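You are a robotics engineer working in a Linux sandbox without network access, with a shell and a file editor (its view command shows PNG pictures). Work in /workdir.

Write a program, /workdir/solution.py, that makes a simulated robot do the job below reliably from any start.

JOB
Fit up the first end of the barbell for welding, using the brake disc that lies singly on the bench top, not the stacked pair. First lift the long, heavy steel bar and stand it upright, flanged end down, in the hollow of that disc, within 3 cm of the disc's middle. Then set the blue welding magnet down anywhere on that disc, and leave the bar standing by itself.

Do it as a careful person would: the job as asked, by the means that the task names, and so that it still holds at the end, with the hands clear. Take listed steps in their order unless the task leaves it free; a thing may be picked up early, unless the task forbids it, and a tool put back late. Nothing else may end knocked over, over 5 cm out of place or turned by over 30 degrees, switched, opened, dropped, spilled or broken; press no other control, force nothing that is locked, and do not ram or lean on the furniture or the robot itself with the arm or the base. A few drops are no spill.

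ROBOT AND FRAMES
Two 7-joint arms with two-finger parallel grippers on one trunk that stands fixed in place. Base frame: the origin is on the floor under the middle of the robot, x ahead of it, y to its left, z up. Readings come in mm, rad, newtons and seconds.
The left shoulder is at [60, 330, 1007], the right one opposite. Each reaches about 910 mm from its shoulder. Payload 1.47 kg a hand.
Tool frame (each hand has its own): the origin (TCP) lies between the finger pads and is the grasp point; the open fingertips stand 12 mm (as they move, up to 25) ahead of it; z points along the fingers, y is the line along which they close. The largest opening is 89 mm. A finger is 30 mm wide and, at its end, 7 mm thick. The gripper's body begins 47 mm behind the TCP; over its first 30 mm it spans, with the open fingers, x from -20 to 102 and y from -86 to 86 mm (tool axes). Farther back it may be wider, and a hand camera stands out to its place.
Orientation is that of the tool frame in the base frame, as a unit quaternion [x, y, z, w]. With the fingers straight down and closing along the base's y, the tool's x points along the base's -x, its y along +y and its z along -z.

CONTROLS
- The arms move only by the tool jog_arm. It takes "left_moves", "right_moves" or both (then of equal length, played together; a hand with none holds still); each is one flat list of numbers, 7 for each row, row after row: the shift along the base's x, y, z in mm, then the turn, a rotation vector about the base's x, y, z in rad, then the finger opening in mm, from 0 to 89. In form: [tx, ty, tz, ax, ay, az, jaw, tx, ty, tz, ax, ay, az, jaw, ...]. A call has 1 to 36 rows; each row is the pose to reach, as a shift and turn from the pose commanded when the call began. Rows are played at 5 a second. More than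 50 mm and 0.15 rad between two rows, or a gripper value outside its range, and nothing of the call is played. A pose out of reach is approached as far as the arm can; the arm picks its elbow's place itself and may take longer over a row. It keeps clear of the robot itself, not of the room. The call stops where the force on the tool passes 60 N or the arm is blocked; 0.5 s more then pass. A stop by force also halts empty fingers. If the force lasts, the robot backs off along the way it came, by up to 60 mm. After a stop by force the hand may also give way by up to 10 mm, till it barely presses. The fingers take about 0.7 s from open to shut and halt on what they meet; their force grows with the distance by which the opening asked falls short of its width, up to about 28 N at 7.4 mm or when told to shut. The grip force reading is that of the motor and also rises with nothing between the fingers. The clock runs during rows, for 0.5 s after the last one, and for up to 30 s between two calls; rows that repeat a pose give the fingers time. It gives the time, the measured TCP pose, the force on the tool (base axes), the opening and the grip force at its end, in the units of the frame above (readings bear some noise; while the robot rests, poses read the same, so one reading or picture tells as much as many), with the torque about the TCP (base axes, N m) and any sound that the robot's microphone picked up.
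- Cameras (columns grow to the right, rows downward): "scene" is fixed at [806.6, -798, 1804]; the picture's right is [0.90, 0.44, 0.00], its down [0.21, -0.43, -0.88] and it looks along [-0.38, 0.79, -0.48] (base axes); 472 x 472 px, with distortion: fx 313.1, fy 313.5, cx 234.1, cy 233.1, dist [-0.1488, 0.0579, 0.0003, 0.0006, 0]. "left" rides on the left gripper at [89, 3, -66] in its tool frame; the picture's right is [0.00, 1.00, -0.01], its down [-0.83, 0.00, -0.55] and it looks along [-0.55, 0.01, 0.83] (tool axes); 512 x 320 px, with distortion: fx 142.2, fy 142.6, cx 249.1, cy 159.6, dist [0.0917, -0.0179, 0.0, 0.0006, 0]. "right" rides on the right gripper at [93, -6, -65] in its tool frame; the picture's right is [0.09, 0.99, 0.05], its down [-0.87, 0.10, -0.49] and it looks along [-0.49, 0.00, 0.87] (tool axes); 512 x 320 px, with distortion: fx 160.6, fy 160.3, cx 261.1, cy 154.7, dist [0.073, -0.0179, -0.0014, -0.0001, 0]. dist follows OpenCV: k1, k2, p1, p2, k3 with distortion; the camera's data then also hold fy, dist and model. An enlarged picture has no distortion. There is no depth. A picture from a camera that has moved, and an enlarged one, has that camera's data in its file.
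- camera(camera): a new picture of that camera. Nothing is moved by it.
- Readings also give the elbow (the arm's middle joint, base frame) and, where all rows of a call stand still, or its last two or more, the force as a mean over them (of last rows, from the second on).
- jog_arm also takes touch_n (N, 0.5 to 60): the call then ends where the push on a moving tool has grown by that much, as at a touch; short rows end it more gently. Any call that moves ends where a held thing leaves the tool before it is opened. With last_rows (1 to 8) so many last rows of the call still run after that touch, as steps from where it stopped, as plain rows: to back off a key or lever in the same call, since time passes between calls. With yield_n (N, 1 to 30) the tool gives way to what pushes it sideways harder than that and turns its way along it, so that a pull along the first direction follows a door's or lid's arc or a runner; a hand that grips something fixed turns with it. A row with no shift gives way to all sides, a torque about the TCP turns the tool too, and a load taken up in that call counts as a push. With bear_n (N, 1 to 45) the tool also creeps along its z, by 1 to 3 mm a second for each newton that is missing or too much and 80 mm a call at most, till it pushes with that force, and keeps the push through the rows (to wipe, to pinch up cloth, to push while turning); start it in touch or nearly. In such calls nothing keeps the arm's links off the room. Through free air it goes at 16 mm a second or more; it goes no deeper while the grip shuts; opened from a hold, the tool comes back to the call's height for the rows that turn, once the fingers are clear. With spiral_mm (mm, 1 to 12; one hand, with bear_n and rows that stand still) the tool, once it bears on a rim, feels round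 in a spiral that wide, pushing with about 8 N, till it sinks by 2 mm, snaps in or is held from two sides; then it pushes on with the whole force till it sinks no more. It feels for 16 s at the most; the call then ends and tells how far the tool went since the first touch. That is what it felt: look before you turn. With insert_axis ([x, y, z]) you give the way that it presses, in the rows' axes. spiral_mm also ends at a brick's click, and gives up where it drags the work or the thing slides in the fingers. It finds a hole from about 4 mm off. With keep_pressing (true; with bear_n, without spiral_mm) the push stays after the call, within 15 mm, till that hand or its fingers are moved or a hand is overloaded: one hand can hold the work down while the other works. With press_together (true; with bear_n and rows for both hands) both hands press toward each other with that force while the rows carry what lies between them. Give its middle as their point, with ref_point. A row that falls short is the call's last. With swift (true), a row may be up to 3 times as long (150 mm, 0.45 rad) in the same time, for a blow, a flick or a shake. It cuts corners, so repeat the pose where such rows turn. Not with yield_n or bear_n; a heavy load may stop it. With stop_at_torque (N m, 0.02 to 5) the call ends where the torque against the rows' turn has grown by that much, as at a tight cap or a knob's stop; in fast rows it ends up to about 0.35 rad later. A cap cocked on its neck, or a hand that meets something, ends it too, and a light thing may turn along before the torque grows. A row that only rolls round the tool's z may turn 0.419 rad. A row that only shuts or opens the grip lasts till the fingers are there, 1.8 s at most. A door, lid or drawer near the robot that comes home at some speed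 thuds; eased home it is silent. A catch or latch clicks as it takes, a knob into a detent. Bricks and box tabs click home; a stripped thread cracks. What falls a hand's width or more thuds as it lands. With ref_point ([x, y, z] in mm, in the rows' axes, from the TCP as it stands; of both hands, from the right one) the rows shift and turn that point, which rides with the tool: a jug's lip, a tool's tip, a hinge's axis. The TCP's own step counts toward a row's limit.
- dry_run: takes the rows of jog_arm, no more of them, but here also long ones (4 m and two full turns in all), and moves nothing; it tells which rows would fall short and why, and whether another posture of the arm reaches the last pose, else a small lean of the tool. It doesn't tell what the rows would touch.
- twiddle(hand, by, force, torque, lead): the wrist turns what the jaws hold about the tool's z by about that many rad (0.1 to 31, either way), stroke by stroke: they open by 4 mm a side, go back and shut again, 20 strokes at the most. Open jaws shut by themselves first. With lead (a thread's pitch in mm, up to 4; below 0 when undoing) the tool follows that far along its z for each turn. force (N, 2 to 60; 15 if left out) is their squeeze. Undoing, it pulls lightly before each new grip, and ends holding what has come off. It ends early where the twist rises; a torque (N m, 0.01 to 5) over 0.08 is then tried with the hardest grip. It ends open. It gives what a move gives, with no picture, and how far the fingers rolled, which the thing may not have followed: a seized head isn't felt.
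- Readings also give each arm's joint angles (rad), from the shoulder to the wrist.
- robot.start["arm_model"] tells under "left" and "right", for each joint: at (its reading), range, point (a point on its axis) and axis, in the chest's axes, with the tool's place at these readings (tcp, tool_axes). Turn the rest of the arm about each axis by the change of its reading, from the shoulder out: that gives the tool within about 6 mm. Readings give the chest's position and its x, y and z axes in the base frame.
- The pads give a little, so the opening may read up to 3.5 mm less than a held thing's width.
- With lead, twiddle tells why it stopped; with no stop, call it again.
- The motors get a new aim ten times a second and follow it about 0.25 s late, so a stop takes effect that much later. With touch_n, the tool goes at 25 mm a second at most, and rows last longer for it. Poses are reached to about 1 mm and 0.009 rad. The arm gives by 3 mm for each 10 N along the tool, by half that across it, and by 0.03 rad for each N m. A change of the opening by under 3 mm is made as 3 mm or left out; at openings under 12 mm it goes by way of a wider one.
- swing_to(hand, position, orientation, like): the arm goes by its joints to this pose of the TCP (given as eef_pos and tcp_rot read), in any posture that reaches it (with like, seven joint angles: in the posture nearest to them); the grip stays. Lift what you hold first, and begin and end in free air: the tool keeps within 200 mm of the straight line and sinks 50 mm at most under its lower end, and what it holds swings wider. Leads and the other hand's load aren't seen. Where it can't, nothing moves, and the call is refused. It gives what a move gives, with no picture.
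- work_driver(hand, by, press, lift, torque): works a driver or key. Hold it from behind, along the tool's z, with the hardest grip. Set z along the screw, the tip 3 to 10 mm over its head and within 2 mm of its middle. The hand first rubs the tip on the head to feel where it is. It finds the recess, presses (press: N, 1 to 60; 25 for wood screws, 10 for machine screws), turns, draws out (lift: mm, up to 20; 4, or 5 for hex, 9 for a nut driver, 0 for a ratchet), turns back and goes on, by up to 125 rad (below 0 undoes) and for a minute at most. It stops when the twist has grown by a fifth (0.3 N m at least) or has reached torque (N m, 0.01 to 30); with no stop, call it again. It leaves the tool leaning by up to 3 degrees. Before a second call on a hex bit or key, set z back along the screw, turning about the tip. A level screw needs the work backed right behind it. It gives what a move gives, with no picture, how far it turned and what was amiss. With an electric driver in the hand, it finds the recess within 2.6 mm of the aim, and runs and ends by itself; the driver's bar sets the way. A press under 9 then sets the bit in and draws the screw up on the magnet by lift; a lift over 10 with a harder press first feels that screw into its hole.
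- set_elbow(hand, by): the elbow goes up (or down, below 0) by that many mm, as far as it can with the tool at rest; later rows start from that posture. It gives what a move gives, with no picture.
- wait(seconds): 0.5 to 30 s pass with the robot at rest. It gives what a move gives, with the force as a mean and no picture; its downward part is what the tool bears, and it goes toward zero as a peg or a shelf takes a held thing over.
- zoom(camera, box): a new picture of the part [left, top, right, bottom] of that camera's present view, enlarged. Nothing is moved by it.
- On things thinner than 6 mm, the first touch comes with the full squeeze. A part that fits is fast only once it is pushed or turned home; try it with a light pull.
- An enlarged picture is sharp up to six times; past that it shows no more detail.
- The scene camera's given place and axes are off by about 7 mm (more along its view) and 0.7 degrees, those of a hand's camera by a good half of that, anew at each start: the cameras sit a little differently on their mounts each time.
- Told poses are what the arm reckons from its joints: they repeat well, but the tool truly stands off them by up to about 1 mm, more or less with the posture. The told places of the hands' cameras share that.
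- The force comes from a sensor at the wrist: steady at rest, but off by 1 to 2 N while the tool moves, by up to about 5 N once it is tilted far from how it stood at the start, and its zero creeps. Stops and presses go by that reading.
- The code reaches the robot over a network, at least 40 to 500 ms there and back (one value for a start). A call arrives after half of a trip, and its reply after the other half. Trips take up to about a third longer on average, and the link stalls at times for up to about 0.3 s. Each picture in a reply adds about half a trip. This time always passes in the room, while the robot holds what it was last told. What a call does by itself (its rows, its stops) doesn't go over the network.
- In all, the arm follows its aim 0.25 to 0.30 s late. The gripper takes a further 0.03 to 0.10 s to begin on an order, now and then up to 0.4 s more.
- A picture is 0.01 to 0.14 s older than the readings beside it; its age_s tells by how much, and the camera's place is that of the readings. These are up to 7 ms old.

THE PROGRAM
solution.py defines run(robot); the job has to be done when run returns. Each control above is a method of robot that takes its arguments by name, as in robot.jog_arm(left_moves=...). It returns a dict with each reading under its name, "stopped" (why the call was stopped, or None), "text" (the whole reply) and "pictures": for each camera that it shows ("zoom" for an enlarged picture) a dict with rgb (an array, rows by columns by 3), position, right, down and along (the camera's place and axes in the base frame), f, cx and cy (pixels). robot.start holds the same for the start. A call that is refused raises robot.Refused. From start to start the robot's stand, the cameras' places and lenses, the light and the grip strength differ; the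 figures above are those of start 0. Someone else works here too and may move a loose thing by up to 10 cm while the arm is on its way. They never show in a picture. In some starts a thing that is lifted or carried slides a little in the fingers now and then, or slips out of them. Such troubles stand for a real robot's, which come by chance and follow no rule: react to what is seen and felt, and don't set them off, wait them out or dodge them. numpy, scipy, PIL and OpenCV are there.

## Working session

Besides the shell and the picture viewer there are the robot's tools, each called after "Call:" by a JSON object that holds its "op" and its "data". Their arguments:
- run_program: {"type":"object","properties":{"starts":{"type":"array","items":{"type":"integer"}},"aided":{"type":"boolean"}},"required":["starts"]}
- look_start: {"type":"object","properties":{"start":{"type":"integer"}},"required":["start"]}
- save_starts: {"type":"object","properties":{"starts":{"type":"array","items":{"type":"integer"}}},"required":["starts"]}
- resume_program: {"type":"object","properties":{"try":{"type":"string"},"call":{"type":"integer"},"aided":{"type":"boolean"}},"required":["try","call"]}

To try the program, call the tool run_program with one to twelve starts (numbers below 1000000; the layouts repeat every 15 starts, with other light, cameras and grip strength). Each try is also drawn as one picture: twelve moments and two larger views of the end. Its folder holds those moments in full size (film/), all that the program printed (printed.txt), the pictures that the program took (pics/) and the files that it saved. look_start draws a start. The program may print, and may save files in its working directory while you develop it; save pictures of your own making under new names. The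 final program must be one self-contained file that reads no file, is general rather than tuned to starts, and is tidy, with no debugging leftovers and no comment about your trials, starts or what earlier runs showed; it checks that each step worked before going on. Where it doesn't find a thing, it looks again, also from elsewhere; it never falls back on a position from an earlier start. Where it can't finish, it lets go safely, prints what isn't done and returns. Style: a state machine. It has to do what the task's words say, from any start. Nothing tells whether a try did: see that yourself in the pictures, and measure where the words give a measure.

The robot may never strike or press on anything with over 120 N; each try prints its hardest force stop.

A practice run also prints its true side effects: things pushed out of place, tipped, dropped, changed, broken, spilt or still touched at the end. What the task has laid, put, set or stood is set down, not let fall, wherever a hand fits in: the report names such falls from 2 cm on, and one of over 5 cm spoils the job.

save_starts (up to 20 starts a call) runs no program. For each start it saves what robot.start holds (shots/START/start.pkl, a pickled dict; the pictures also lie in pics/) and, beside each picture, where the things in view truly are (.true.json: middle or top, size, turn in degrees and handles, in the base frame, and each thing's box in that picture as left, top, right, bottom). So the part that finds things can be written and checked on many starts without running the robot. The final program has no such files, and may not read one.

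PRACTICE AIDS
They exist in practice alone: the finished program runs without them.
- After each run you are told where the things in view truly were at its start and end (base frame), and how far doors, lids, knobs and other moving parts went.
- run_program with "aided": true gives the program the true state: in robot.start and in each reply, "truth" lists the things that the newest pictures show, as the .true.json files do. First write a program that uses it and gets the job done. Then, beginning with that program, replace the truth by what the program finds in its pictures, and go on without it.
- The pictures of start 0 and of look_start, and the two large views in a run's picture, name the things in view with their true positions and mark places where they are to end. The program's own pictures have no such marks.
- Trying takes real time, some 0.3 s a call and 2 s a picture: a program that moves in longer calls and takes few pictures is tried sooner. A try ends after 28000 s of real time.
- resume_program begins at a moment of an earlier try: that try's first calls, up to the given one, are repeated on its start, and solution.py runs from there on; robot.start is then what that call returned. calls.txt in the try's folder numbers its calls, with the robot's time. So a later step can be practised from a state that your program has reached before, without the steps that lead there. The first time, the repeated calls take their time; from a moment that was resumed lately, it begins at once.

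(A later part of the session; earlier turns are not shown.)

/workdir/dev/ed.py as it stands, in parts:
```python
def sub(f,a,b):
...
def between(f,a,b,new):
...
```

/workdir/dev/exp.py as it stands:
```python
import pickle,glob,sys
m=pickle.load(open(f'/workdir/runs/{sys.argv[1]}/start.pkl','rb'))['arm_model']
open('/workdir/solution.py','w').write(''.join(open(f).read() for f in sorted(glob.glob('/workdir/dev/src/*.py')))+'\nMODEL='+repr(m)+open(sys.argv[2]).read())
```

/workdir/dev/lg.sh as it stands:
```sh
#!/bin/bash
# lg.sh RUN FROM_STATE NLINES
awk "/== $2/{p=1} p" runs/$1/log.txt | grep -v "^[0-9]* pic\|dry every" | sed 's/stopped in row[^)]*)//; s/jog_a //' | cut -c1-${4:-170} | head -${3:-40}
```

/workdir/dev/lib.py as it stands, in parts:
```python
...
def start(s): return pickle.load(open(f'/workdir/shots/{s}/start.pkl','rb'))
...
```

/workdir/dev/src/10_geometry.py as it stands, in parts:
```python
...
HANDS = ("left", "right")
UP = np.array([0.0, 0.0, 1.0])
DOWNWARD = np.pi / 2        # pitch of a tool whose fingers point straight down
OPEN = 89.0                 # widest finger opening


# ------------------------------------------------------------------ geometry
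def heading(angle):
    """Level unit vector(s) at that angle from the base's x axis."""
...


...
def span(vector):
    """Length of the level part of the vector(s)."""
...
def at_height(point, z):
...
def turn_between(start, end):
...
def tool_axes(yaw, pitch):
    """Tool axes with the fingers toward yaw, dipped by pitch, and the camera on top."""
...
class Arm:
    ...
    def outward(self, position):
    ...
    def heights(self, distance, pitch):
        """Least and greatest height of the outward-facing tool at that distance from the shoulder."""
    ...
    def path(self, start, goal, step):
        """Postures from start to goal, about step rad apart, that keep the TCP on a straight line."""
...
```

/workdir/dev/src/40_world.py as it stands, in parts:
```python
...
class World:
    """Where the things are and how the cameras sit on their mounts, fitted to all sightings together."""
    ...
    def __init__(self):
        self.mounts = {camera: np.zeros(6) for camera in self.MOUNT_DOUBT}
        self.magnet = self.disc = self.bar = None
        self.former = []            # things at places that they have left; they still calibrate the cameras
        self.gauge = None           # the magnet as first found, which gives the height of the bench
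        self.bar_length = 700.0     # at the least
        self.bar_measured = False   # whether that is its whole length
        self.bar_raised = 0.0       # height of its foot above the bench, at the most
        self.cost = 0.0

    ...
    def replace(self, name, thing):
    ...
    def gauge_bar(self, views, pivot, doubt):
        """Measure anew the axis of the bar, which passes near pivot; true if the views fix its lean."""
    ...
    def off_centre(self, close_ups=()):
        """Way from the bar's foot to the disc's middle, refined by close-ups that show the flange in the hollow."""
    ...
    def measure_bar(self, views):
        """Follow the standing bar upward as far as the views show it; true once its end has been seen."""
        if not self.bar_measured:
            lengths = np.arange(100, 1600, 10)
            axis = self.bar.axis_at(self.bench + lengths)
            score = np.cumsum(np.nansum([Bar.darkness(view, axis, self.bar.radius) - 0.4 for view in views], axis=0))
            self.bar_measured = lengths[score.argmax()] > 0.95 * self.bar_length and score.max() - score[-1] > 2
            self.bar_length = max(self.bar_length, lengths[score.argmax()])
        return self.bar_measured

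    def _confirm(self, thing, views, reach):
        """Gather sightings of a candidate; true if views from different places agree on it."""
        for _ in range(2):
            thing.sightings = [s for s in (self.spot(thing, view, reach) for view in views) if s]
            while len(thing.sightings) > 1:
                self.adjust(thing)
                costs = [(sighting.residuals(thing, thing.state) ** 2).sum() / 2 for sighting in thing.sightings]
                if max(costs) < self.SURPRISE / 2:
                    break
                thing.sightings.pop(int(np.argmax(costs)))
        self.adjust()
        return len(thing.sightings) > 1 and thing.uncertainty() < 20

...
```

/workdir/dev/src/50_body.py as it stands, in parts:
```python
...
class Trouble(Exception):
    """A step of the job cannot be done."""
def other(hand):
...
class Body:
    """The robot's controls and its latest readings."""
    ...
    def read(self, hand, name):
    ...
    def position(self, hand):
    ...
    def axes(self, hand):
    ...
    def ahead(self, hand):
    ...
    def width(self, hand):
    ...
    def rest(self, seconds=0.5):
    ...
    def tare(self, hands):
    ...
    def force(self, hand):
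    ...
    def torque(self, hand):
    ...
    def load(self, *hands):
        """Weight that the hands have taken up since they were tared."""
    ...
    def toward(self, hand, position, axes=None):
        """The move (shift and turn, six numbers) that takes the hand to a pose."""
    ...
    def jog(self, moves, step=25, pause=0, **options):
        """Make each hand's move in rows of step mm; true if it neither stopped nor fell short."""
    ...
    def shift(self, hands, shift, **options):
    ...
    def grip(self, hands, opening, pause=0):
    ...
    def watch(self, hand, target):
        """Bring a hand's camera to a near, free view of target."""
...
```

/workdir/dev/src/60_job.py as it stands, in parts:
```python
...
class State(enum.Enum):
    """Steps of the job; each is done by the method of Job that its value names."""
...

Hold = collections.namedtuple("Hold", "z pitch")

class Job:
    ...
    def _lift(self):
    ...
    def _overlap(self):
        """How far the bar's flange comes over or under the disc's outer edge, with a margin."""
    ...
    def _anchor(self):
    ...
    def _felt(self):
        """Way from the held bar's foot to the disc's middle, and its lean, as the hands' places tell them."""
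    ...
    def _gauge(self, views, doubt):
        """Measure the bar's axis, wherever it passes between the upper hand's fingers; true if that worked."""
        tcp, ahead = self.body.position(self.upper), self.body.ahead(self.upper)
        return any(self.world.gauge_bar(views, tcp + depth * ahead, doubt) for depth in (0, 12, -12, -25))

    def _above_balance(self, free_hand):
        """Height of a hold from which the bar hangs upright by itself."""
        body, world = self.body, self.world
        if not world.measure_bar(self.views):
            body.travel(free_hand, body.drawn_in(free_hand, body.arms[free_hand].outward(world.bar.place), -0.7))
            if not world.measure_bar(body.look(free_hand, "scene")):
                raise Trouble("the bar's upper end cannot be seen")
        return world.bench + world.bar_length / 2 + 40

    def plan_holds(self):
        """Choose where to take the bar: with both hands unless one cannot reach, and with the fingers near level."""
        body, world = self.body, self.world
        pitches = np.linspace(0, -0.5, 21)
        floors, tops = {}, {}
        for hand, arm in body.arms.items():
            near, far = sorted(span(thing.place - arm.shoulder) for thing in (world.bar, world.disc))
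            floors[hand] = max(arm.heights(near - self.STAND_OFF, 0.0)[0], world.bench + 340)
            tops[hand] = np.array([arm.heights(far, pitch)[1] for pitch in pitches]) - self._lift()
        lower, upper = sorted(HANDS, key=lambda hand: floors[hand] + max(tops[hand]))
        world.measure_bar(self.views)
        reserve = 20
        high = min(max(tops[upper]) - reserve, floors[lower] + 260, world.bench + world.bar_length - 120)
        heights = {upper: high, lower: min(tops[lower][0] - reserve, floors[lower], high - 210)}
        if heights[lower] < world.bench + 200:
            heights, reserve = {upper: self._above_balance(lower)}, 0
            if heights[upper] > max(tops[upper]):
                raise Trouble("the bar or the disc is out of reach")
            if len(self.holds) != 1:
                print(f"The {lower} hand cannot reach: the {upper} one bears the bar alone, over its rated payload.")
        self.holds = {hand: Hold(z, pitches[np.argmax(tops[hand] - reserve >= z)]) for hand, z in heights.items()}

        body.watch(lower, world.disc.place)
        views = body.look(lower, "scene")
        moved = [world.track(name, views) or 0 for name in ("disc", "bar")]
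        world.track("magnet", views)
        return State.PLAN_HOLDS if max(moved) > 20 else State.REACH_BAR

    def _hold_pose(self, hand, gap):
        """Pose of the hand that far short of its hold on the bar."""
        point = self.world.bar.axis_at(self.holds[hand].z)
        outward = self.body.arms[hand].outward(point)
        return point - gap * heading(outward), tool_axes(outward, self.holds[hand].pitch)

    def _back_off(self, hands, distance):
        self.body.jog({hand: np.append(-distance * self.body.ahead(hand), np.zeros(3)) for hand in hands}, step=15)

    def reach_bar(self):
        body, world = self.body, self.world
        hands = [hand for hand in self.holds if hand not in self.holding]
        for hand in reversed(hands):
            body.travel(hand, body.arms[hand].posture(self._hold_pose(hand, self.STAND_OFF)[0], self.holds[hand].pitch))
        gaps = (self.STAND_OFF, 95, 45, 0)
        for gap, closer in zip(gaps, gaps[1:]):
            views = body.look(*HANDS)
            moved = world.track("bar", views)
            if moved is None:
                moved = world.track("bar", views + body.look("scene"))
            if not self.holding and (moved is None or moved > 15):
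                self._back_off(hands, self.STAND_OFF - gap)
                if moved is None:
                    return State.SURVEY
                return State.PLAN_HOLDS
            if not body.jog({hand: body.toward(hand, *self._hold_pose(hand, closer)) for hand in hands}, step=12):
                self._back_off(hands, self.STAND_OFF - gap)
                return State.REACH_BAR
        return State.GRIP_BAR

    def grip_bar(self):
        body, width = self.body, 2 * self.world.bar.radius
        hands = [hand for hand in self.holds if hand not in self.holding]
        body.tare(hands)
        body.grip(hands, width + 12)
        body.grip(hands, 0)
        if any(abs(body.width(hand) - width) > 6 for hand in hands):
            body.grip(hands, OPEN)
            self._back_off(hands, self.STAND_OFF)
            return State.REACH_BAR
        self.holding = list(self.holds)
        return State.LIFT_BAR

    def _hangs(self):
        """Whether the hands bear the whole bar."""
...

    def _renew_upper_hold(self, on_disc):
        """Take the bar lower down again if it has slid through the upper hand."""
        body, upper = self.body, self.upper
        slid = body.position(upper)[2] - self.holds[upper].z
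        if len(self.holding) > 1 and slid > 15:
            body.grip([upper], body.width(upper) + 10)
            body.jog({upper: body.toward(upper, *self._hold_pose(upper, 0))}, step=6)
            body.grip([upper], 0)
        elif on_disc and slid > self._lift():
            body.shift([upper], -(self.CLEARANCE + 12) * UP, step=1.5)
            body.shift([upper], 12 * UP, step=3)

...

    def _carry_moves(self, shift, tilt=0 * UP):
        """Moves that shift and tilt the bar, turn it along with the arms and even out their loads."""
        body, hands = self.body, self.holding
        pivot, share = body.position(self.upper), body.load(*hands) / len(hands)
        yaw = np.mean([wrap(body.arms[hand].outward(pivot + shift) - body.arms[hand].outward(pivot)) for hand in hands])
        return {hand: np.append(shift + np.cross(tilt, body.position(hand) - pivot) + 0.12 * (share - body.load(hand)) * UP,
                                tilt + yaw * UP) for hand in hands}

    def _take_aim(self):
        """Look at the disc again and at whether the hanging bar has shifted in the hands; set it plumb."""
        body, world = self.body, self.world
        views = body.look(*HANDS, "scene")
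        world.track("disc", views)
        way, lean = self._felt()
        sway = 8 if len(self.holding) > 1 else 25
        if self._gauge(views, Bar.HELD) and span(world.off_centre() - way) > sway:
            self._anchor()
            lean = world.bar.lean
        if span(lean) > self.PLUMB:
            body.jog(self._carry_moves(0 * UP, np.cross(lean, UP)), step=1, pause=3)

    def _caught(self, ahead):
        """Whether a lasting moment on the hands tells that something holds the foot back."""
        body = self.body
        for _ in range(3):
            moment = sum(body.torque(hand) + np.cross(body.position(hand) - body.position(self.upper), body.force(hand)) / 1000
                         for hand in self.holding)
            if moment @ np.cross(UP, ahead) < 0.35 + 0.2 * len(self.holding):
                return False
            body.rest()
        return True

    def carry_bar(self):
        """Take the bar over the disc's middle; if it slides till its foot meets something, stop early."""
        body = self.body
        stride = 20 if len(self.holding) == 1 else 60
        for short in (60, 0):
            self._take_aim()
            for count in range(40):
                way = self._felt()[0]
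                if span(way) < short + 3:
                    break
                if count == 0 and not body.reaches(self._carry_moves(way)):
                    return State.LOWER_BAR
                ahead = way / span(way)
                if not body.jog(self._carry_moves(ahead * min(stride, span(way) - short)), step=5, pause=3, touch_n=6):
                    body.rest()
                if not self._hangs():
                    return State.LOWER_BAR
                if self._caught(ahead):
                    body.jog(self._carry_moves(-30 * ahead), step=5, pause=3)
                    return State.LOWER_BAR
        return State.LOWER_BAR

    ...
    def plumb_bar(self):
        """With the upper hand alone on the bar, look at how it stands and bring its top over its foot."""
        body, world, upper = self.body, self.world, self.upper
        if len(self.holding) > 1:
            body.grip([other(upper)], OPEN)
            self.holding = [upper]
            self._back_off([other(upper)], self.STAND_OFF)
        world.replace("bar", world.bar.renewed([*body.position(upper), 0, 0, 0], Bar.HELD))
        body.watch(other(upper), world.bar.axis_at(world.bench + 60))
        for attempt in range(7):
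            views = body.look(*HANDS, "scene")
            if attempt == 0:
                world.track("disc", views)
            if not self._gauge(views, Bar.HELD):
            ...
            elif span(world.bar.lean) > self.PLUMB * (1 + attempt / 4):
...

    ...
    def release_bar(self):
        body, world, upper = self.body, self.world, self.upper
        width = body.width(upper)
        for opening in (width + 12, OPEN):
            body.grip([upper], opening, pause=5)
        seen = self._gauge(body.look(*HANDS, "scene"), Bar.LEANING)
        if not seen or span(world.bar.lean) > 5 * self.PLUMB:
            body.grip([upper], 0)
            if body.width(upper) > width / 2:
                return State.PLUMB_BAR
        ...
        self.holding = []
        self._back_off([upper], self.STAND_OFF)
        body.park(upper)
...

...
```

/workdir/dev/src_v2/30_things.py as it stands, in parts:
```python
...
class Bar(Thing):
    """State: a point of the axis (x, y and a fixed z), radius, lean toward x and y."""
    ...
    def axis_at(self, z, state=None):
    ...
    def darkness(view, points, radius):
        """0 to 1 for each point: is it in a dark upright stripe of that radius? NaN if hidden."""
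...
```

```bash
cd /workdir && grep -h "Hold(" runs/025_start{117,119,14,134,149}/log.txt | cut -c1-120 | sort -u | head -20; dev/lg.sh 025_start119 lift_bar 250 190 | grep -v "track\||r \|gauge_bar\|== plumb\|== check" | sed 's/ felt [^b:]*/ /' | awk '/== lift_bar|== carry_bar/{p=1} /== lower_bar/{p=0} p' | head -75
```

```text
{'left': Hold(z=np.float64(1555.5670785075677), pitch=np.float64(-0.2))} len 1100 bench 965.1981177619665
{'left': Hold(z=np.float64(1591.8377551923863), pitch=np.float64(-0.1))} len 1120 bench 992.0540255871502
{'left': Hold(z=np.float64(1592.6283526365044), pitch=np.float64(-0.1))} len 1120 bench 992.7608726511039
{'left': Hold(z=np.float64(1593.1993929885784), pitch=np.float64(-0.1))} len 1120 bench 993.689004494816
{'left': Hold(z=np.float64(1595.965531575354), pitch=np.float64(-0.125))} len 1120 bench 997.230770814578
{'left': Hold(z=np.float64(1598.1354284809931), pitch=np.float64(-0.125))} len 1120 bench 1000.1071472845003
{'left': Hold(z=np.float64(1598.6431407565874), pitch=np.float64(-0.125))} len 1120 bench 998.7963148502291
{'left': Hold(z=np.float64(1599.5258985223377), pitch=np.float64(-0.15000000000000002))} len 1120 bench 999.531836321512
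{'left': Hold(z=np.float64(1599.5935555309006), pitch=np.float64(-0.15000000000000002))} len 1120 bench 999.726019888573
{'left': Hold(z=np.float64(1599.7644413087917), pitch=np.float64(-0.15000000000000002))} len 1120 bench 999.813915502894
{'left': Hold(z=np.float64(1602.2098118775593), pitch=np.float64(-0.15000000000000002))} len 1130 bench 997.407684000200
{'left': Hold(z=np.float64(1602.4908851877517), pitch=np.float64(-0.15000000000000002))} len 1130 bench 997.020570370399
== lift_bar pic 16
42 78s |l 255 743 1603 F 0.1 1.3 0.3 T 0.08 0.13 -0.10 w34.0 bar(247 725 1566 999 0 1) 
43 82s |l 258 747 1672 F -0.4 -0.4 -18.7 T 0.11 -0.08 -0.05 w23.2 bar(247 723 1623 1054 0 5) 
== carry_bar pic 16
47 90s |l 258 750 1670 F 0.8 1.6 -18.5 T 0.75 -0.46 0.00 w23.2 bar(245 721 1622 1055 0 1) 
48 dry left hand would fall short: row 1 (row 1: the arm is stretched; short by 43.0 mm and 0.087 rad; no clear posture reaches the last pose from here; it d
== lift_bar pic 33
87 153s |l 251 725 1597 F 0.5 -0.2 -18.9 T 0.20 -0.17 0.07 w31.2 bar(250 723 1570 1002 0 1) 
88 158s |l 248 721 1678 F 0.5 0.6 -18.1 T 0.72 -0.31 0.03 w23.2 bar(239 701 1604 1035 0 7) 
== carry_bar pic 33
92 166s |l 249 722 1678 F -0.1 0.3 -18.3 T 1.30 -0.76 -0.06 w23.2 bar(236 699 1603 1034 0 4) 
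93 dry left hand would fall short: row 1 (row 1: the arm is stretched; short by 21.0 mm and 0.035 rad; no clear posture reaches the last pose from here; it d
== lift_bar pic 53
134 235s |l 233 714 1605 F -0.3 0.0 -18.6 T -0.06 0.07 -0.05 w31.2 bar(233 713 1577 1010 0 0) 
135 239s |l 235 717 1672 F 0.8 0.8 -19.3 T -0.46 0.25 0.03 w31.2 bar(235 717 1640 1072 0 0) 
== carry_bar pic 53
139 247s |l 233 713 1676 F -0.2 -1.3 -19.8 T -0.64 0.17 0.04 w31.2 bar(233 712 1642 1073 0 3) 
141 250s |l 250 705 1681 F 0.5 0.2 -18.3 T -0.09 0.02 0.04 w31.2 bar(251 705 1647 1078 0 2) 
142 253s |l 271 700 1677 F 0.9 0.7 -19.5 T 0.38 -0.17 0.02 w31.2 bar(271 700 1643 1075 0 1) 
143 256s |l 294 699 1668 F 0.8 1.4 -19.8 T -0.34 0.25 -0.07 w31.2 bar(294 698 1627 1058 0 3) : TOUCH
144 wait 257s |l 294 699 1668 F 0.4 1.4 -19.6 T -0.06 0.02 -0.10 w31.2 bar(294 698 1627 1059 0 2) 
145 261s |l 311 690 1671 F -1.2 -0.8 -17.5 T -0.55 0.61 -0.09 w31.2 bar(311 689 1630 1062 0 1) 
146 264s |l 330 682 1672 F 0.4 -0.4 -18.3 T -0.61 0.16 0.02 w31.2 bar(331 682 1631 1062 0 2) 
147 266s |l 348 674 1674 F -0.4 -1.0 -19.3 T 0.48 -0.41 0.00 w31.2 bar(350 675 1632 1064 0 3) 
148 269s |l 367 668 1670 F -1.5 -0.8 -20.0 T -0.41 0.38 -0.11 w31.2 bar(367 667 1628 1060 0 1) 
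149 271s |l 384 667 1665 F 1.2 -0.2 -19.7 T 0.03 -0.08 0.01 w31.2 bar(384 665 1618 1049 0 3) : TOUCH
150 wait 272s |l 384 667 1666 F 0.1 0.7 -19.2 T 0.36 -0.50 -0.09 w31.2 bar(384 665 1619 1050 0 3) 
151 274s |l 397 660 1671 F -0.1 -0.1 -7.6 T 0.02 -0.15 -0.04 w31.2 bar(398 659 1618 1049 0 2) : TOUCH
152 wait 275s |l 398 660 1671 F -0.4 -0.4 -5.4 T -0.09 -0.04 -0.04 w31.2 
== lift_bar pic 62
165 295s |l 399 638 1671 F 0.6 -0.2 -18.8 T -0.30 0.14 0.08 w31.2 bar(399 638 1618 1050 0 2) 
166 297s |l 398 638 1698 F -0.7 -0.1 -18.7 T -0.17 -0.09 -0.11 w31.2 bar(400 639 1645 1077 0 1) 
== carry_bar pic 62
170 dry left hand would fall short: row 1 (row 1: the arm is stretched; short by 98.0 mm and 0.14 rad; no clear posture reaches the last pose from here)
== lift_bar pic 68
179 316s |l 399 639 1672 F 0.6 0.1 -19.8 T -0.04 -0.13 0.04 w31.2 bar(399 639 1619 1050 0 2) 
180 317s |l 398 637 1697 F -0.6 -0.6 -18.8 T 0.01 -0.06 0.01 w31.2 bar(399 638 1644 1077 0 1) left hand out of reach, approached as far as the arm can: row 4 (ro
== lift_bar pic 74
194 338s |l 396 640 1678 F -0.9 -0.4 -18.3 T 0.31 -0.37 -0.07 w31.2 bar(398 641 1625 1057 0 1) 
195 339s |l 396 640 1694 F -1.6 -0.3 -19.8 T -0.31 0.17 -0.15 w31.2 bar(397 641 1637 1069 0 0) left hand out of reach, approached as far as the arm can: row 4 (r
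== lift_bar pic 77
205 356s |l 398 642 1675 F 1.3 0.9 -19.6 T -0.12 -0.19 0.01 w31.2 bar(399 642 1618 1050 0 2) 
206 357s |l 397 640 1697 F -1.5 -0.2 -19.4 T -0.16 0.10 -0.18 w31.2 bar(398 642 1639 1072 0 1) left hand out of reach, approached as far as the arm can: row 4 (r
== lift_bar pic 80
215 372s |l 399 642 1682 F -0.5 -0.3 -18.9 T 0.30 -0.51 -0.06 w31.2 bar(401 644 1625 1056 0 2) 
216 374s |l 397 641 1698 F -0.5 -0.2 -18.0 T -0.06 -0.10 -0.05 w31.2 bar(399 643 1641 1073 0 1) left hand out of reach, approached as far as the arm can: row 4 (
== lift_bar pic 86
230 395s |l 405 648 1677 F 0.8 1.7 -20.6 T 0.17 -0.32 -0.13 w31.2 bar(406 648 1619 1052 0 1) 
231 396s |l 402 646 1693 F 0.2 0.3 -18.8 T 0.02 -0.22 -0.03 w31.2 bar(403 646 1630 1063 0 1) left hand out of reach, approached as far as the arm can: row 3 (row
== lift_bar pic 92
242 416s |l 396 638 1660 F 2.7 1.5 36.5 T -0.11 -0.01 -0.01 w31.2 bar(397 638 1618 1050 0 1) 
243 418s |l 394 636 1660 F 1.9 1.1 37.7 T -0.06 -0.08 -0.05 w31.2 bar(395 636 1618 1050 0 1) 
244 420s |l 401 642 1660 F 2.0 0.6 21.4 T -0.05 -0.12 -0.04 w31.2 bar(401 642 1617 1050 0 1) 
245 422s |l 408 648 1659 F -0.1 -1.1 0.5 T -0.08 -0.14 -0.04 w31.2 bar(407 648 1617 1050 0 0) 
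246 424s |l 410 651 1681 F -0.5 -0.4 -18.2 T 0.16 -0.25 -0.04 w31.2 bar(410 650 1638 1071 0 1) 
== carry_bar pic 92
250 dry left hand would fall short: row 1 (row 1: the arm would meet the other arm; short by 45.0 mm and 0.087 rad; no clear posture reaches the last pose fro
```

```bash
cd /workdir && cat > dev/e8.py <<'E'

np.set_printoptions(precision=1,suppress=True,linewidth=200)
def run(robot):
    robot.start['arm_model']=MODEL
    w=World(); b=Body(robot,w); H=['left']; arm=b.arms['left']; f=open('e.txt','w')
    def tr(): return [t for t in robot.camera(camera='scene')['truth'] if t['name'].startswith('steel barb')][0]
    def mid(): return np.array(tr()['centre'])
    for z,depth in ((1520,24),(1520,18),(1520,28),(1520,14),(1520,0),(1520,-4)):
        p=at_height(mid(),z); out=arm.outward(p)
        b.jog({'left':b.toward('left',p,tool_axes(out,0))},step=8)
        b.jog({'left':b.toward('left',p+depth*heading(out),tool_axes(out,0))},step=4)
        b.tare(H); b.grip(H,43); b.grip(H,0,pause=2); L=[]; w0=b.width('left'); d0=(b.position('left')-mid())@heading(out)
        for k in range(12):
            b.shift(H,-3*UP,step=1); L.append(-b.load('left'))
            if L[-1]>42: break
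        print(z,depth,np.array(L),w0,b.width('left'),b.read('left','gripper_force'),f"depth {d0:.0f} {(b.position('left')-mid())@heading(out):.0f}",file=f,flush=True)
        b.shift(H,L[-1]*0.5*UP,step=2); b.grip(H,43,pause=4); b.grip(H,OPEN,pause=4)
E
python dev/exp.py 025_start119 dev/e8.py; sed -n 38,42p runs/025_start119/calls.txt | cut -c1-100
```

```text
38 71.6 s jog_arm
39 72.8 s wait
40 74.3 s jog_arm
41 75.7 s jog_arm
42 78.0 s jog_arm
```

Call:
{"op": "resume_program", "data": {"try": "025_start119", "call": 39, "aided": true}}

```text
start 119: the program ran to its end; ended at 289 s after 137 calls; force stops 0; side effects: none; picture: runs/026_start119/film.png
truly, at the start (base frame, mm): steel barbell bar middle [250.0, 739.0, 1566.0], turned -39.0 degrees; rusty disc hub top [495.0, 615.0, 1006.0], turned -51.0 degrees; welding magnet middle [593.0, 366.0, 1006.0], turned -39.0 degrees; brake disc middle [495.0, 615.0, 1024.0], turned -39.0 degrees
truly, at the end (base frame, mm): steel barbell bar middle [236.0, 707.0, 1566.0], turned -34.0 degrees; rusty disc hub top [495.0, 615.0, 1006.0], turned -51.0 degrees; welding magnet middle [593.0, 366.0, 1006.0], turned -39.0 degrees; brake disc middle [495.0, 615.0, 1024.0], turned -39.0 degrees
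```

```bash
cd /workdir && cat runs/026*/e.txt
```

```text
1520 24 [ 3.7  8.3 12.4 16.4 18.  22.9 25.9 29.7 33.3 36.3 41.  44.7] 24.8 23.2 22.1 depth 29 31
1520 18 [ 4.8  9.7 13.7 17.3 21.4 25.  13.4 17.5 21.1 24.9 29.  32.8] 33.6 23.2 22.4 depth 24 32
1520 28 [ 5.2  8.2 14.5 18.3 22.3 26.  29.5 34.5 36.4 33.9 38.1 35.8] 22.8 23.2 21.9 depth 30 31
1520 14 [ 5.  10.2 14.5 18.2 22.2 25.9 30.1 34.4 12.8 16.7 20.7 24.1] 35.2 24.4 21.9 depth 17 32
1520 0 [ 5.   9.1 13.  16.6 20.6 23.8 29.1 32.4 35.7 39.4 43.1] 31.2 31.2 27.7 depth 1 2
1520 -4 [ 5.1  8.3 13.2 16.6 19.9 23.4 27.4 31.4 35.6 38.1 41.9 35.1] 31.2 31.2 27.7 depth -3 -2
```

```bash
cd /workdir && python - <<'E'
s=open('dev/e8.py').read()
s=s[:s.index("    for z,depth")]+'''    for z,depth,sg in ((1540,28,1),(1460,28,-1),(1380,28,1)):
        p=at_height(mid(),z); out=arm.outward(p)
        b.jog({'left':b.toward('left',p,tool_axes(out,0))},step=8)
        b.jog({'left':b.toward('left',p+depth*heading(out),tool_axes(out,0))},step=4)
        b.tare(H); b.grip(H,43); b.grip(H,0,pause=2)
        def show(tag):
            t=tr(); q=b.position('left'); r=turn_between(tool_axes(out,0),b.axes('left'))@tool_axes(out,0)
            print(z,tag,f"w{b.width('left')} L{b.load('left'):.0f} T",b.torque('left')@b.axes('left'),'rot',r*57.3,f"depth {(q-t['centre'])@heading(out):.0f} slid {q[2]-z-t['centre'][2]+1566:.0f} tilt {t['tilt']}",file=f,flush=True)
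        show('grip'); b.shift(H,12*UP,step=3); b.shift(H,70*UP,step=6,pause=3); show('up')
        for k in range(5): b.shift(H,sg*np.array([14,-7,0]),step=5,pause=3+k%3); show('go')
        b.shift(H,-100*UP,step=3,touch_n=6); b.rest()
        for k in range(12):
            if b.load('left')>3: b.shift(H,-1.5*UP,pause=2)
        show('down'); b.grip(H,43,pause=4); b.grip(H,OPEN,pause=4); b.rest(2); show('open')
'''
open('dev/e8.py','w').write(s)
E
python dev/exp.py 025_start119 dev/e8.py
```

```text
(no output)
```

Call:
{"op": "resume_program", "data": {"try": "025_start119", "call": 39, "aided": true}}

```text
start 119: the program ran to its end; ended at 234 s after 90 calls; force stops 0; side effects: bar is still touched; picture: runs/027_start119/film.png
truly, at the start (base frame, mm): steel barbell bar middle [250.0, 739.0, 1566.0], turned -39.0 degrees; rusty disc hub top [495.0, 615.0, 1006.0], turned -51.0 degrees; welding magnet middle [593.0, 366.0, 1006.0], turned -39.0 degrees; brake disc middle [495.0, 615.0, 1024.0], turned -39.0 degrees
truly, at the end (base frame, mm): steel barbell bar middle [317.0, 701.0, 1566.0], turned -48.0 degrees; rusty disc hub top [495.0, 615.0, 1006.0], turned -51.0 degrees; welding magnet middle [593.0, 366.0, 1006.0], turned -39.0 degrees; brake disc middle [495.0, 615.0, 1024.0], turned -39.0 degrees; square tube insert middle [525.0, 1012.0, 1340.0], turned -12.0 degrees; oil can middle [393.0, 893.0, 1104.0], turned -125.0 degrees; clamping knob middle [562.0, 1003.0, 1338.0], turned -39.0 degrees; camera mount middle [514.0, 1074.0, 1354.0], turned -7.0 degrees; front hinge leaf middle [608.0, 1005.0, 1332.0], turned to -0.0 degrees (shut 0.0, open 180.0); back hinge leaf middle [603.0, 1036.0, 1332.0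], turned to -0.0 degrees (shut 0.0, open 180.0); clear plastic bag middle [584.0, 1075.0, 1342.0]
truly, parts that move: front hinge leaf turns from 0 (shut) to 180 (open) degrees: -0 at the start, -0 to -0 on the way, -0 at the end; back hinge leaf turns from 0 (shut) to 180 (open) degrees: -0 at the start, -0 to -0 on the way, -0 at the end
```

Call:
{"op": "resume_program", "data": {"try": "018_start14", "call": 39, "aided": true}}

```text
start 14: the program ran to its end; ended at 198 s after 89 calls; force stops 0; side effects: the hand isn't clear of bar; picture: runs/028_start14/film.png
truly, at the start (base frame, mm): steel barbell bar middle [250.0, 739.0, 1566.0], turned -39.0 degrees; rusty disc hub top [495.0, 615.0, 1006.0], turned -51.0 degrees; welding magnet middle [593.0, 366.0, 1006.0], turned -39.0 degrees; brake disc middle [495.0, 615.0, 1024.0], turned -39.0 degrees
truly, at the end (base frame, mm): steel barbell bar middle [316.0, 704.0, 1566.0], turned -33.0 degrees; rusty disc hub top [495.0, 615.0, 1006.0], turned -51.0 degrees; welding magnet middle [593.0, 366.0, 1006.0], turned -39.0 degrees; brake disc middle [495.0, 615.0, 1024.0], turned -39.0 degrees; square tube insert middle [525.0, 1012.0, 1340.0], turned -12.0 degrees; oil can middle [393.0, 893.0, 1104.0], turned -125.0 degrees; clamping knob middle [562.0, 1003.0, 1338.0], turned -39.0 degrees; camera mount middle [514.0, 1074.0, 1354.0], turned -7.0 degrees; front hinge leaf middle [608.0, 1005.0, 1332.0], turned to -0.0 degrees (shut 0.0, open 180.0); back hinge leaf middle [603.0, 1036.0, 1332.0], turned to -0.0 degrees (shut 0.0, open 180.0); thumb screw middle [518.0, 1102.0, 1370.0], turned to 0.0 degrees (shut 0.0, open 720.0); clear plastic bag middle [584.0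, 1075.0, 1342.0]
truly, parts that move: front hinge leaf turns from 0 (shut) to 180 (open) degrees: -0 at the start, -0 to -0 on the way, -0 at the end; thumb screw turns from 0 (shut) to 720 (open) degrees: 0 at the start, 0 to 0 on the way, 0 at the end; back hinge leaf turns from 0 (shut) to 180 (open) degrees: -0 at the start, -0 to -0 on the way, -0 at the end
```

```bash
cd /workdir && cat runs/027*/e.txt; echo; cat runs/028*/e.txt
```

```text
1540 grip w23.2 L-1 T [-0.   0.4 -0.1] rot [-0.3 -0.   0.3] depth 31 slid 0 tilt 0
1540 up w23.2 L18 T [ 0.1  0.5 -0. ] rot [-0.3  0.9  0.1] depth 26 slid 6 tilt 3
1540 go w23.2 L19 T [0.  1.7 0.1] rot [-0.   1.   0.3] depth 27 slid 5 tilt 1
1540 go w23.2 L17 T [ 0.  -0.1  0.1] rot [ 0.  -0.   0.3] depth 27 slid 5 tilt 2
1540 go w23.2 L19 T [ 0.1  1.1 -0. ] rot [ 0.1  1.8 -0.2] depth 27 slid 6 tilt 3
1540 go w23.2 L18 T [-0.   0.5 -0.2] rot [-0.   1.4 -0.5] depth 25 slid 11 tilt 3
1540 go w23.2 L18 T [ 0.2  1.8 -0.3] rot [-0.2  0.8 -0.4] depth 30 slid 4 tilt 0
1540 down w23.2 L2 T [0.  0.3 0. ] rot [-0.3 -0.   0. ] depth 31 slid 5 tilt 0
1540 open w88.8 L-0 T [ 0. -0. -0.] rot [-0.1 -0.3 -0. ] depth 28 slid 5 tilt 0
1460 grip w22.8 L-1 T [ 0.  -0.4  0. ] rot [-0. -0. -0.] depth 31 slid -1 tilt 0
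1460 up w22.8 L18 T [-0.   1.7 -0. ] rot [-0.1  0.4  0.1] depth 28 slid 2 tilt 1
1460 go w22.8 L19 T [-0.   0.1  0.1] rot [-0.1 -2.5  0.1] depth 37 slid -6 tilt 1
1460 go w22.8 L19 T [-0.  -0.4 -0. ] rot [-0.2 -3.  -0.2] depth 37 slid -7 tilt 1
1460 go w22.8 L18 T [-0.   1.6  0.1] rot [-0.   1.   0.4] depth 24 slid 4 tilt 2
1460 go w22.8 L20 T [0.  0.9 0.2] rot [-0.4 -1.1  0. ] depth 36 slid -3 tilt 1
1460 go w22.8 L18 T [-0.   1.3  0.3] rot [-0.2  0.2  0.5] depth 31 slid 1 tilt 0
1460 down w23.2 L2 T [-0.   0.5 -0.1] rot [-0.2 -0.  -0. ] depth 30 slid 1 tilt 0
1460 open w88.8 L-2 T [ 0.  -0.1  0. ] rot [-0.3 -0.2  0.2] depth 30 slid 1 tilt 0
1380 grip w23.2 L-0 T [-0.   0.6 -0. ] rot [0.3 0.  0. ] depth 30 slid 0 tilt 0
1380 up w23.2 L18 T [0.1 0.2 0.1] rot [ 0.2 -2.1  0.4] depth 37 slid -2 tilt 1
1380 go w23.2 L18 T [0.  1.6 0. ] rot [0.1 1.3 0. ] depth 25 slid 6 tilt 1
1380 go w23.2 L19 T [-0.1  0.1  0. ] rot [ 0.1 -2.2 -0. ] depth 38 slid -3 tilt 1
1380 go w23.2 L19 T [-0.  -0.3  0.2] rot [ 0.  -1.4  0.2] depth 30 slid -1 tilt 1
1380 go w23.2 L19 T [-0.   0.8 -0.2] rot [ 0.3 -1.5 -0.2] depth 35 slid -1 tilt 1
1380 go w23.2 L18 T [ 0.1 -0.2  0.1] rot [ 0.1 -1.2  0.1] depth 34 slid 1 tilt 1
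1380 down w22.8 L-3 T [-0.  -1.1 -0. ] rot [0. 0. 0.] depth 31 slid 3 tilt 0
1380 open w88.4 L-0 T [-0.  -0.1 -0. ] rot [ 0.1 -0.2  0. ] depth 31 slid -4 tilt 0

1540 grip w22.9 L-1 T [-0.   0.1  0. ] rot [-0.7  0.   0.2] depth 31 slid -0 tilt 0
1540 up w22.9 L20 T [0.1 0.  0. ] rot [-0.6 -1.8  0.1] depth 31 slid 26 tilt 2
1540 go w22.9 L19 T [0.  2.  0.3] rot [-0.2  1.4  0.4] depth 31 slid 29 tilt 2
1540 go w22.9 L19 T [-0.  -0.5  0.2] rot [-0.2 -2.3  0.4] depth 30 slid 26 tilt 3
1540 go w22.9 L18 T [-0.   1.7 -0.3] rot [-0.3  2.8 -0.7] depth 30 slid 30 tilt 3
1540 go w22.9 L18 T [-0.1  1.1 -0.1] rot [-0.2  1.9 -0.7] depth 29 slid 31 tilt 1
1540 go w22.9 L17 T [ 0.2  0.9 -0.1] rot [-0.3  0.3  0.1] depth 32 slid 28 tilt 1
1540 down w22.9 L-0 T [0.1 0.3 0.1] rot [-0.3 -0.9  0.2] depth 31 slid 29 tilt 1
1540 open w88.7 L0 T [ 0. -0. -0.] rot [-0.3 -1.   0.2] depth 31 slid 30 tilt 1
1460 grip w22.9 L0 T [ 0.  -0.1 -0.1] rot [ 0.  -0.1  0.1] depth 30 slid -0 tilt 1
1460 up w22.9 L20 T [-0.  -0.1 -0. ] rot [-0.1 -2.7  0.1] depth 26 slid 15 tilt 3
1460 go w22.9 L20 T [ 0.   0.8 -0.1] rot [-0.1 -1.2 -0.1] depth 30 slid 15 tilt 0
1460 go w23.2 L18 T [0.  0.7 0. ] rot [0.1 1.  0.4] depth 30 slid 18 tilt 0
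1460 go w23.2 L20 T [-0.   0.2  0. ] rot [-0.3 -2.  -0. ] depth 28 slid 15 tilt 2
1460 go w23.2 L19 T [-0.   1.3  0.2] rot [-0.4  1.3  0.7] depth 31 slid 19 tilt 1
1460 go w22.9 L19 T [ 0.   0.  -0.3] rot [-0.4 -1.5 -0.4] depth 27 slid 18 tilt 2
1460 down w22.9 L2 T [-0.   1.1  0.1] rot [-0.1 -0.2  0.5] depth 30 slid 18 tilt 1
1460 open w88.7 L0 T [0.1 0.1 0. ] rot [-0.1 -0.9  0.5] depth 30 slid 18 tilt 0
1380 grip w22.9 L-1 T [ 0.1 -0.3 -0.1] rot [ 0.3  0.2 -0. ] depth 31 slid -0 tilt 0
1380 up w22.9 L18 T [-0.1  1.8 -0.2] rot [ 0.3  1.4 -0.2] depth 36 slid 1 tilt 2
1380 go w23.2 L21 T [0.2 1.  0. ] rot [0.3 0.2 0.2] depth 36 slid -4 tilt 1
1380 go w23.2 L21 T [0.1 1.  0. ] rot [ 0.3 -0.4  0.1] depth 32 slid -2 tilt 0
1380 go w22.9 L19 T [0.  1.6 0. ] rot [ 0.4  0.7 -0.2] depth 34 slid 1 tilt 1
1380 go w23.2 L19 T [-0.   0.1  0. ] rot [ 0.4 -2.3  0.4] depth 25 slid -2 tilt 2
1380 go w23.2 L21 T [ 0.1  2.9 -0.3] rot [ 0.3  0.9 -0.2] depth 37 slid -1 tilt 2
1380 down w23.2 L2 T [-0.   0.3  0.1] rot [0.2 0.2 0.2] depth 31 slid 1 tilt 0
1380 open w88.7 L-0 T [ 0.  0. -0.] rot [0.1 0.  0. ] depth 30 slid -3 tilt 0
```

```bash
cd /workdir && python - <<'E'
s=open('dev/e8.py').read()
s=s.replace("((1540,28,1),(1460,28,-1),(1380,28,1))","((1400,28,1),)").replace("70*UP","30*UP")
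s=s.replace("for k in range(5): b.shift(H,sg*np.array([14,-7,0]),step=5,pause=3+k%3); show('go')","""b.shift(H,np.array([90,-45,0]),step=5)
        for k in range(3): b.rest(3); show('rest')
        for k in range(7): b.shift(H,np.array([9,-4.5,0]),step=5,pause=3,touch_n=6); show('go '+str(b.readings['stopped'])[:5]); b.rest(2); show('   rest')
        b.shift(H,np.array([-72,36,0]),step=5); show('back')""")
s=s.replace("touch_n=6); b.rest()","touch_n=6); print(b.readings['text'][-420:]); b.rest()").replace("; b.grip(H,43,pause=4); b.grip(H,OPEN,pause=4); b.rest(2); show('open')","")
open('dev/e9.py','w').write(s)
E
python dev/exp.py 025_start119 dev/e9.py
```

```text
(no output)
```

Call:
{"op": "resume_program", "data": {"try": "025_start119", "call": 39, "aided": true}}

```text
start 119: the program ran to its end; ended at 161 s after 53 calls; force stops 0; side effects: bar is still touched; picture: runs/029_start119/film.png
truly, at the start (base frame, mm): steel barbell bar middle [250.0, 739.0, 1566.0], turned -39.0 degrees; rusty disc hub top [495.0, 615.0, 1006.0], turned -51.0 degrees; welding magnet middle [593.0, 366.0, 1006.0], turned -39.0 degrees; brake disc middle [495.0, 615.0, 1024.0], turned -39.0 degrees
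truly, at the end (base frame, mm): steel barbell bar middle [333.0, 708.0, 1567.0], turned -34.0 degrees; rusty disc hub top [498.0, 614.0, 1006.0], turned -51.0 degrees; welding magnet middle [593.0, 366.0, 1006.0], turned -39.0 degrees; brake disc middle [498.0, 614.0, 1024.0], turned -39.0 degrees; square tube insert middle [525.0, 1012.0, 1340.0], turned -12.0 degrees; clamping knob middle [562.0, 1003.0, 1338.0], turned -39.0 degrees; oil can middle [393.0, 893.0, 1104.0], turned -125.0 degrees; front hinge leaf middle [608.0, 1005.0, 1332.0], turned to -0.0 degrees (shut 0.0, open 180.0); camera mount middle [514.0, 1074.0, 1354.0], turned -7.0 degrees; back hinge leaf middle [603.0, 1036.0, 1332.0], turned to -0.0 degrees (shut 0.0, open 180.0); clear plastic bag middle [584.0, 1075.0, 1342.0]
truly, parts that move: front hinge leaf turns from 0 (shut) to 180 (open) degrees: -0 at the start, -0 to -0 on the way, -0 at the end; back hinge leaf turns from 0 (shut) to 180 (open) degrees: -0 at the start, -0 to -0 on the way, -0 at the end
, 0.213, 0.002, 1.642, -0.024, -0.106, 0.024]
right_elbow: [108.1, -227.0, 1281.9]
left joints allow a turn about the tool's z of: [4.189, -2.443]
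chest position: [0.2, 0.3, 1007.0]
chest axes: [[1.0, 0.0, -0.0001], [0.0, 1.0, -0.0003], [0.0001, 0.0003, 1.0]]
stopped in row 7 (left hand): the force on the tool changed by as much as was asked; the commanded pose now lies on the row's line, as far along as the tool got
```

```bash
cd /workdir && cat runs/029*/e.txt
```

```text
1400 grip w22.8 L-1 T [-0.1 -0.4  0. ] rot [-0.2  0.   0.1] depth 31 slid 1 tilt 0
1400 up w22.8 L19 T [-0.  -0.8 -0. ] rot [ 0.1 -2.6  0. ] depth 23 slid -1 tilt 2
1400 rest w22.8 L20 T [-0.2  1.1  0. ] rot [ 0.4 -1.7 -0.4] depth 37 slid -1 tilt 1
1400 rest w23.2 L18 T [-0.1 -0.4  0. ] rot [ 0.3 -0.8  0. ] depth 22 slid 3 tilt 3
1400 rest w22.8 L19 T [ 0.   1.7 -0. ] rot [ 0.1  0.5 -0.3] depth 32 slid 5 tilt 0
1400 go stopp w22.8 L19 T [-0.  -0.6 -0.1] rot [ 0.3 -5.4  0.5] depth 30 slid -4 tilt 1
1400    rest w22.8 L19 T [-0.1  1.4  0.1] rot [ 0.  -2.2  0.5] depth 27 slid 1 tilt 2
1400 go None w23.2 L19 T [0.  0.  0.2] rot [ 0.3 -2.6  1.3] depth 27 slid -0 tilt 3
1400    rest w23.2 L18 T [-0.   0.4  0.6] rot [ 0.3 -2.   1.4] depth 25 slid 2 tilt 3
1400 go None w23.6 L19 T [-0.1  0.5  0.9] rot [ 0.3 -1.8  2. ] depth 24 slid 3 tilt 4
1400    rest w23.6 L19 T [-0.   0.5  0.9] rot [ 0.3 -1.8  2. ] depth 25 slid 3 tilt 4
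1400 go stopp w24.4 L19 T [0.1 0.5 0.3] rot [ 0.2 -1.2  2.6] depth 19 slid 6 tilt 6
1400    rest w23.6 L20 T [0.  0.5 0.2] rot [ 0.3 -2.1  2.2] depth 23 slid 4 tilt 5
1400 go None w23.6 L22 T [-0.   0.7  0.3] rot [ 0.1 -2.1  2.3] depth 24 slid 4 tilt 5
1400    rest w23.6 L22 T [0.  0.6 0.3] rot [ 0.3 -2.   2.3] depth 24 slid 4 tilt 5
1400 go stopp w23.6 L19 T [0.1 0.3 0.2] rot [ 0.3 -2.1  2.2] depth 23 slid 3 tilt 5
1400    rest w23.6 L19 T [0.  0.9 0.2] rot [ 0.2 -1.8  2.2] depth 25 slid 5 tilt 5
1400 go None w23.6 L19 T [-0.   0.4  1. ] rot [ 0.3 -2.1  3.6] depth 24 slid 5 tilt 6
1400    rest w23.6 L19 T [-0.   0.4  1. ] rot [ 0.3 -2.1  3.6] depth 24 slid 5 tilt 6
1400 back w23.2 L19 T [0.  0.5 0.2] rot [ 0.3 -3.6  2.4] depth 32 slid 2 tilt 3
1400 down w23.2 L-1 T [-0.   0.2  0. ] rot [ 0.1 -2.3  2.3] depth 25 slid 6 tilt 3
```

```bash
cd /workdir && python - <<'E'
import sys; sys.path.insert(0,'dev')
from ed import *
J='60_job.py'
between('40_world.py','        """Follow the standing bar upward','    def _confirm','''        """Follow the standing bar upward as far as the views show it."""
        lengths = np.arange(100, 1600, 10)
        axis = self.bar.axis_at(self.bench + lengths)
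        score = np.cumsum(np.nansum([Bar.darkness(view, axis, self.bar.radius) - 0.4 for view in views], axis=0))
        self.bar_length = max(self.bar_length, lengths[score.argmax()])

''')
sub('40_world.py','''        self.bar_measured = False   # whether that is its whole length
''','')
sub('10_geometry.py','''OPEN = 89.0                 # widest finger opening
''','''OPEN = 89.0                 # widest finger opening
PALM = 47.0                 # distance of the gripper's body behind the TCP
''')
sub(J,'''Hold = collections.namedtuple("Hold", "z pitch")''','''Hold = collections.namedtuple("Hold", "z pitch depth")     # depth: how far the TCP lies past the bar's axis''')
between(J,'    def _above_balance','    def plan_holds','')
sub(J,'''        """Choose where to take the bar: with both hands unless one cannot reach, and with the fingers near level."""
''','''        """Choose where to take the bar.

        Two hands pinch it with their pads, as near level as may be. Where only one can reach, it
        wraps its fingers round the bar, against the palm, so that the bar cannot swivel.
        """
''')
between(J,'''        floors, tops = {}, {}''','''        body.watch(lower, world.disc.place)
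        views''','''        floors, tops = {}, {}
        for hand, arm in body.arms.items():
            near, far = sorted(span(thing.place - arm.shoulder) for thing in (world.bar, world.disc))
            floors[hand] = max(arm.heights(near - self.STAND_OFF, 0.0)[0], world.bench + 340)
            tops[hand] = np.array([arm.heights(far, pitch)[1] for pitch in pitches]) - self._lift() - 20
        lower, upper = sorted(HANDS, key=lambda hand: floors[hand] + max(tops[hand]))
        world.measure_bar(self.views)
        high = min(max(tops[upper]), floors[lower] + 260, world.bench + world.bar_length - 120)
        low = min(tops[lower][0], floors[lower], high - 210)
        alone = min(floors[upper] + 80, tops[upper][0] - 30)
        if low > world.bench + 200:
            pitch = pitches[np.argmax(tops[upper] >= high)]
            self.holds = {upper: Hold(high, pitch, -3), lower: Hold(low, 0.0, -3)}
        elif alone > world.bench + 250:
            if len(self.holds) != 1:
                print(f"The {lower} hand cannot reach: the {upper} one bears the bar alone, over its rated payload.")
            self.holds = {upper: Hold(alone, 0.0, PALM - world.bar.radius - 4)}
        else:
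            raise Trouble("the bar or the disc is out of reach")

''')
sub(J,'''        return any(self.world.gauge_bar(views, tcp + depth * ahead, doubt) for depth in (0, 12, -12, -25))''','''        depths = sorted((-13, -2, 9, 20, 30), key=lambda depth: abs(depth - self.holds[self.upper].depth))
        return any(self.world.gauge_bar(views, tcp - depth * ahead, doubt) for depth in depths)''')
between(J,'    def _hold_pose','    def _back_off','''    def _hold_pose(self, hand, gap=None):
        """Pose of the hand at its hold on the bar, or with that gap from its TCP to the bar's axis."""
        hold = self.holds[hand]
        point = self.world.bar.axis_at(hold.z)
        outward = self.body.arms[hand].outward(point)
        return point + (hold.depth if gap is None else -gap) * heading(outward), tool_axes(outward, hold.pitch)

''')
sub(J,"gaps = (self.STAND_OFF, 95, 45, 0)","gaps = (self.STAND_OFF, 95, 45, None)")
sub(J,'''            if not body.jog({hand: body.toward(hand, *self._hold_pose(hand, closer)) for hand in hands}, step=12):
                self._back_off(hands, self.STAND_OFF - gap)
''','''            if not body.jog({hand: body.toward(hand, *self._hold_pose(hand, closer)) for hand in hands}, step=8):
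                self._back_off(hands)
''')
sub(J,'''                self._back_off(hands, self.STAND_OFF - gap)
                if moved is None:
                    return State.SURVEY
                return State.PLAN_HOLDS
''','''                self._back_off(hands, self.STAND_OFF - gap)
                return State.SURVEY if moved is None else State.PLAN_HOLDS
''')
sub(J,"def _back_off(self, hands, distance):","def _back_off(self, hands, distance=STAND_OFF):")
sub(J,"self._back_off(hands, self.STAND_OFF)\n","self._back_off(hands)\n")
sub(J,"self._back_off([other(upper)], self.STAND_OFF)","self._back_off([other(upper)])")
sub(J,"self._back_off([upper], self.STAND_OFF)","self._back_off([upper])")
sub(J,"if any(abs(body.width(hand) - width) > 6 for hand in hands):","if not all(width / 2 < body.width(hand) < width + 6 for hand in hands):")
between(J,'    def _renew_upper_hold','    def _carry_moves','''    def _renew_upper_hold(self):
        """If the bar has slid through the upper hand, loosen that and run it down the bar again."""
        body, upper = self.body, self.upper
        slid = body.position(upper)[2] - self.holds[upper].z
        if len(self.holding) > 1 and slid > 15:
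            slack, move = 10, body.toward(upper, *self._hold_pose(upper))
        elif slid > 40:
            slack, move = 4, body.toward(upper, body.position(upper) - slid * UP)
        else:
            return
        body.grip([upper], body.width(upper) + slack)
        body.jog({upper: move}, step=6)
        body.grip([upper], 0)

    def lift_bar(self):
        """Ease the foot off its support, draw it clear of the disc's edge if it stood beside that, and lift."""
        body, world = self.body, self.world
        way = world.off_centre()
        on_disc = span(way) < world.disc.radius + 6
        self._renew_upper_hold()
        self._anchor()
        world.bar_raised, self.weight = self._lift(), 0.0
        ease = 8 + 8 / len(self.holding)
        body.shift(self.holding, ease * UP, step=3, pause=2)
        if self._hangs() and not on_disc and self._overlap() > 0:
            body.shift(self.holding, -(self._overlap() + 15) * way / span(way), step=3)
        lifted = body.shift(self.holding, ((self.CLEARANCE if on_disc else self._lift()) - 12) * UP, step=6, pause=3)
        return State.CARRY_BAR if self._hangs() and lifted else State.LOWER_BAR

''')
between(J,'''        way, lean = self._felt()
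        sway''','''        if span(lean) > self.PLUMB:
            body.jog(self._carry''','''        if len(self.holding) > 1 and self._gauge(views, Bar.HELD) and span(world.off_centre() - self._felt()[0]) > 8:
            self._anchor()
        lean = self._felt()[1]
''')
between(J,'    def _caught','    def carry_bar','''    def _caught(self, ahead):
        """Whether a lasting moment on the hands tells that something holds the foot back."""
        body = self.body
        for seconds in (0.5, 0.7, 0.9, 0.6):
            pivot = body.position(self.upper) + body.axes(self.upper) @ self.anchors[self.upper]
            moment = sum(body.torque(hand) + np.cross(body.position(hand) - pivot, body.force(hand)) / 1000
                         for hand in self.holding)
            if moment @ np.cross(UP, ahead) < 0.25 + 0.25 * len(self.holding):
                return False
            body.rest(seconds)
        return True

''')
sub(J,"stride = 20 if len(self.holding) == 1 else 60","stride, touch = (60, 6) if len(self.holding) > 1 else (20, 30)")
sub(J,"pause=3, touch_n=6):\n                    body.rest()\n                if not self._hangs()","pause=3, touch_n=touch):\n                    body.rest()\n                if not self._hangs()")
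sub(J,"if span(way) < short + 3:","if span(way) < short + 6 / len(self.holding):")
sub(J,'''        for opening in (width + 12, OPEN):
            body.grip([upper], opening, pause=5)
''','''        body.grip([upper], 2 * world.bar.radius + 12, pause=5)
        body.grip([upper], OPEN)
        body.shift([upper], -self.holds[upper].depth * body.ahead(upper), step=6, pause=3)
''')
sub(J,'''        width = body.width(upper)
        body.grip([upper], 2''','''        body.grip([upper], 2''')
sub(J,"if body.width(upper) > width / 2:","if body.width(upper) > world.bar.radius:")
E
bash dev/build.sh
```

```text
1518 solution.py
```

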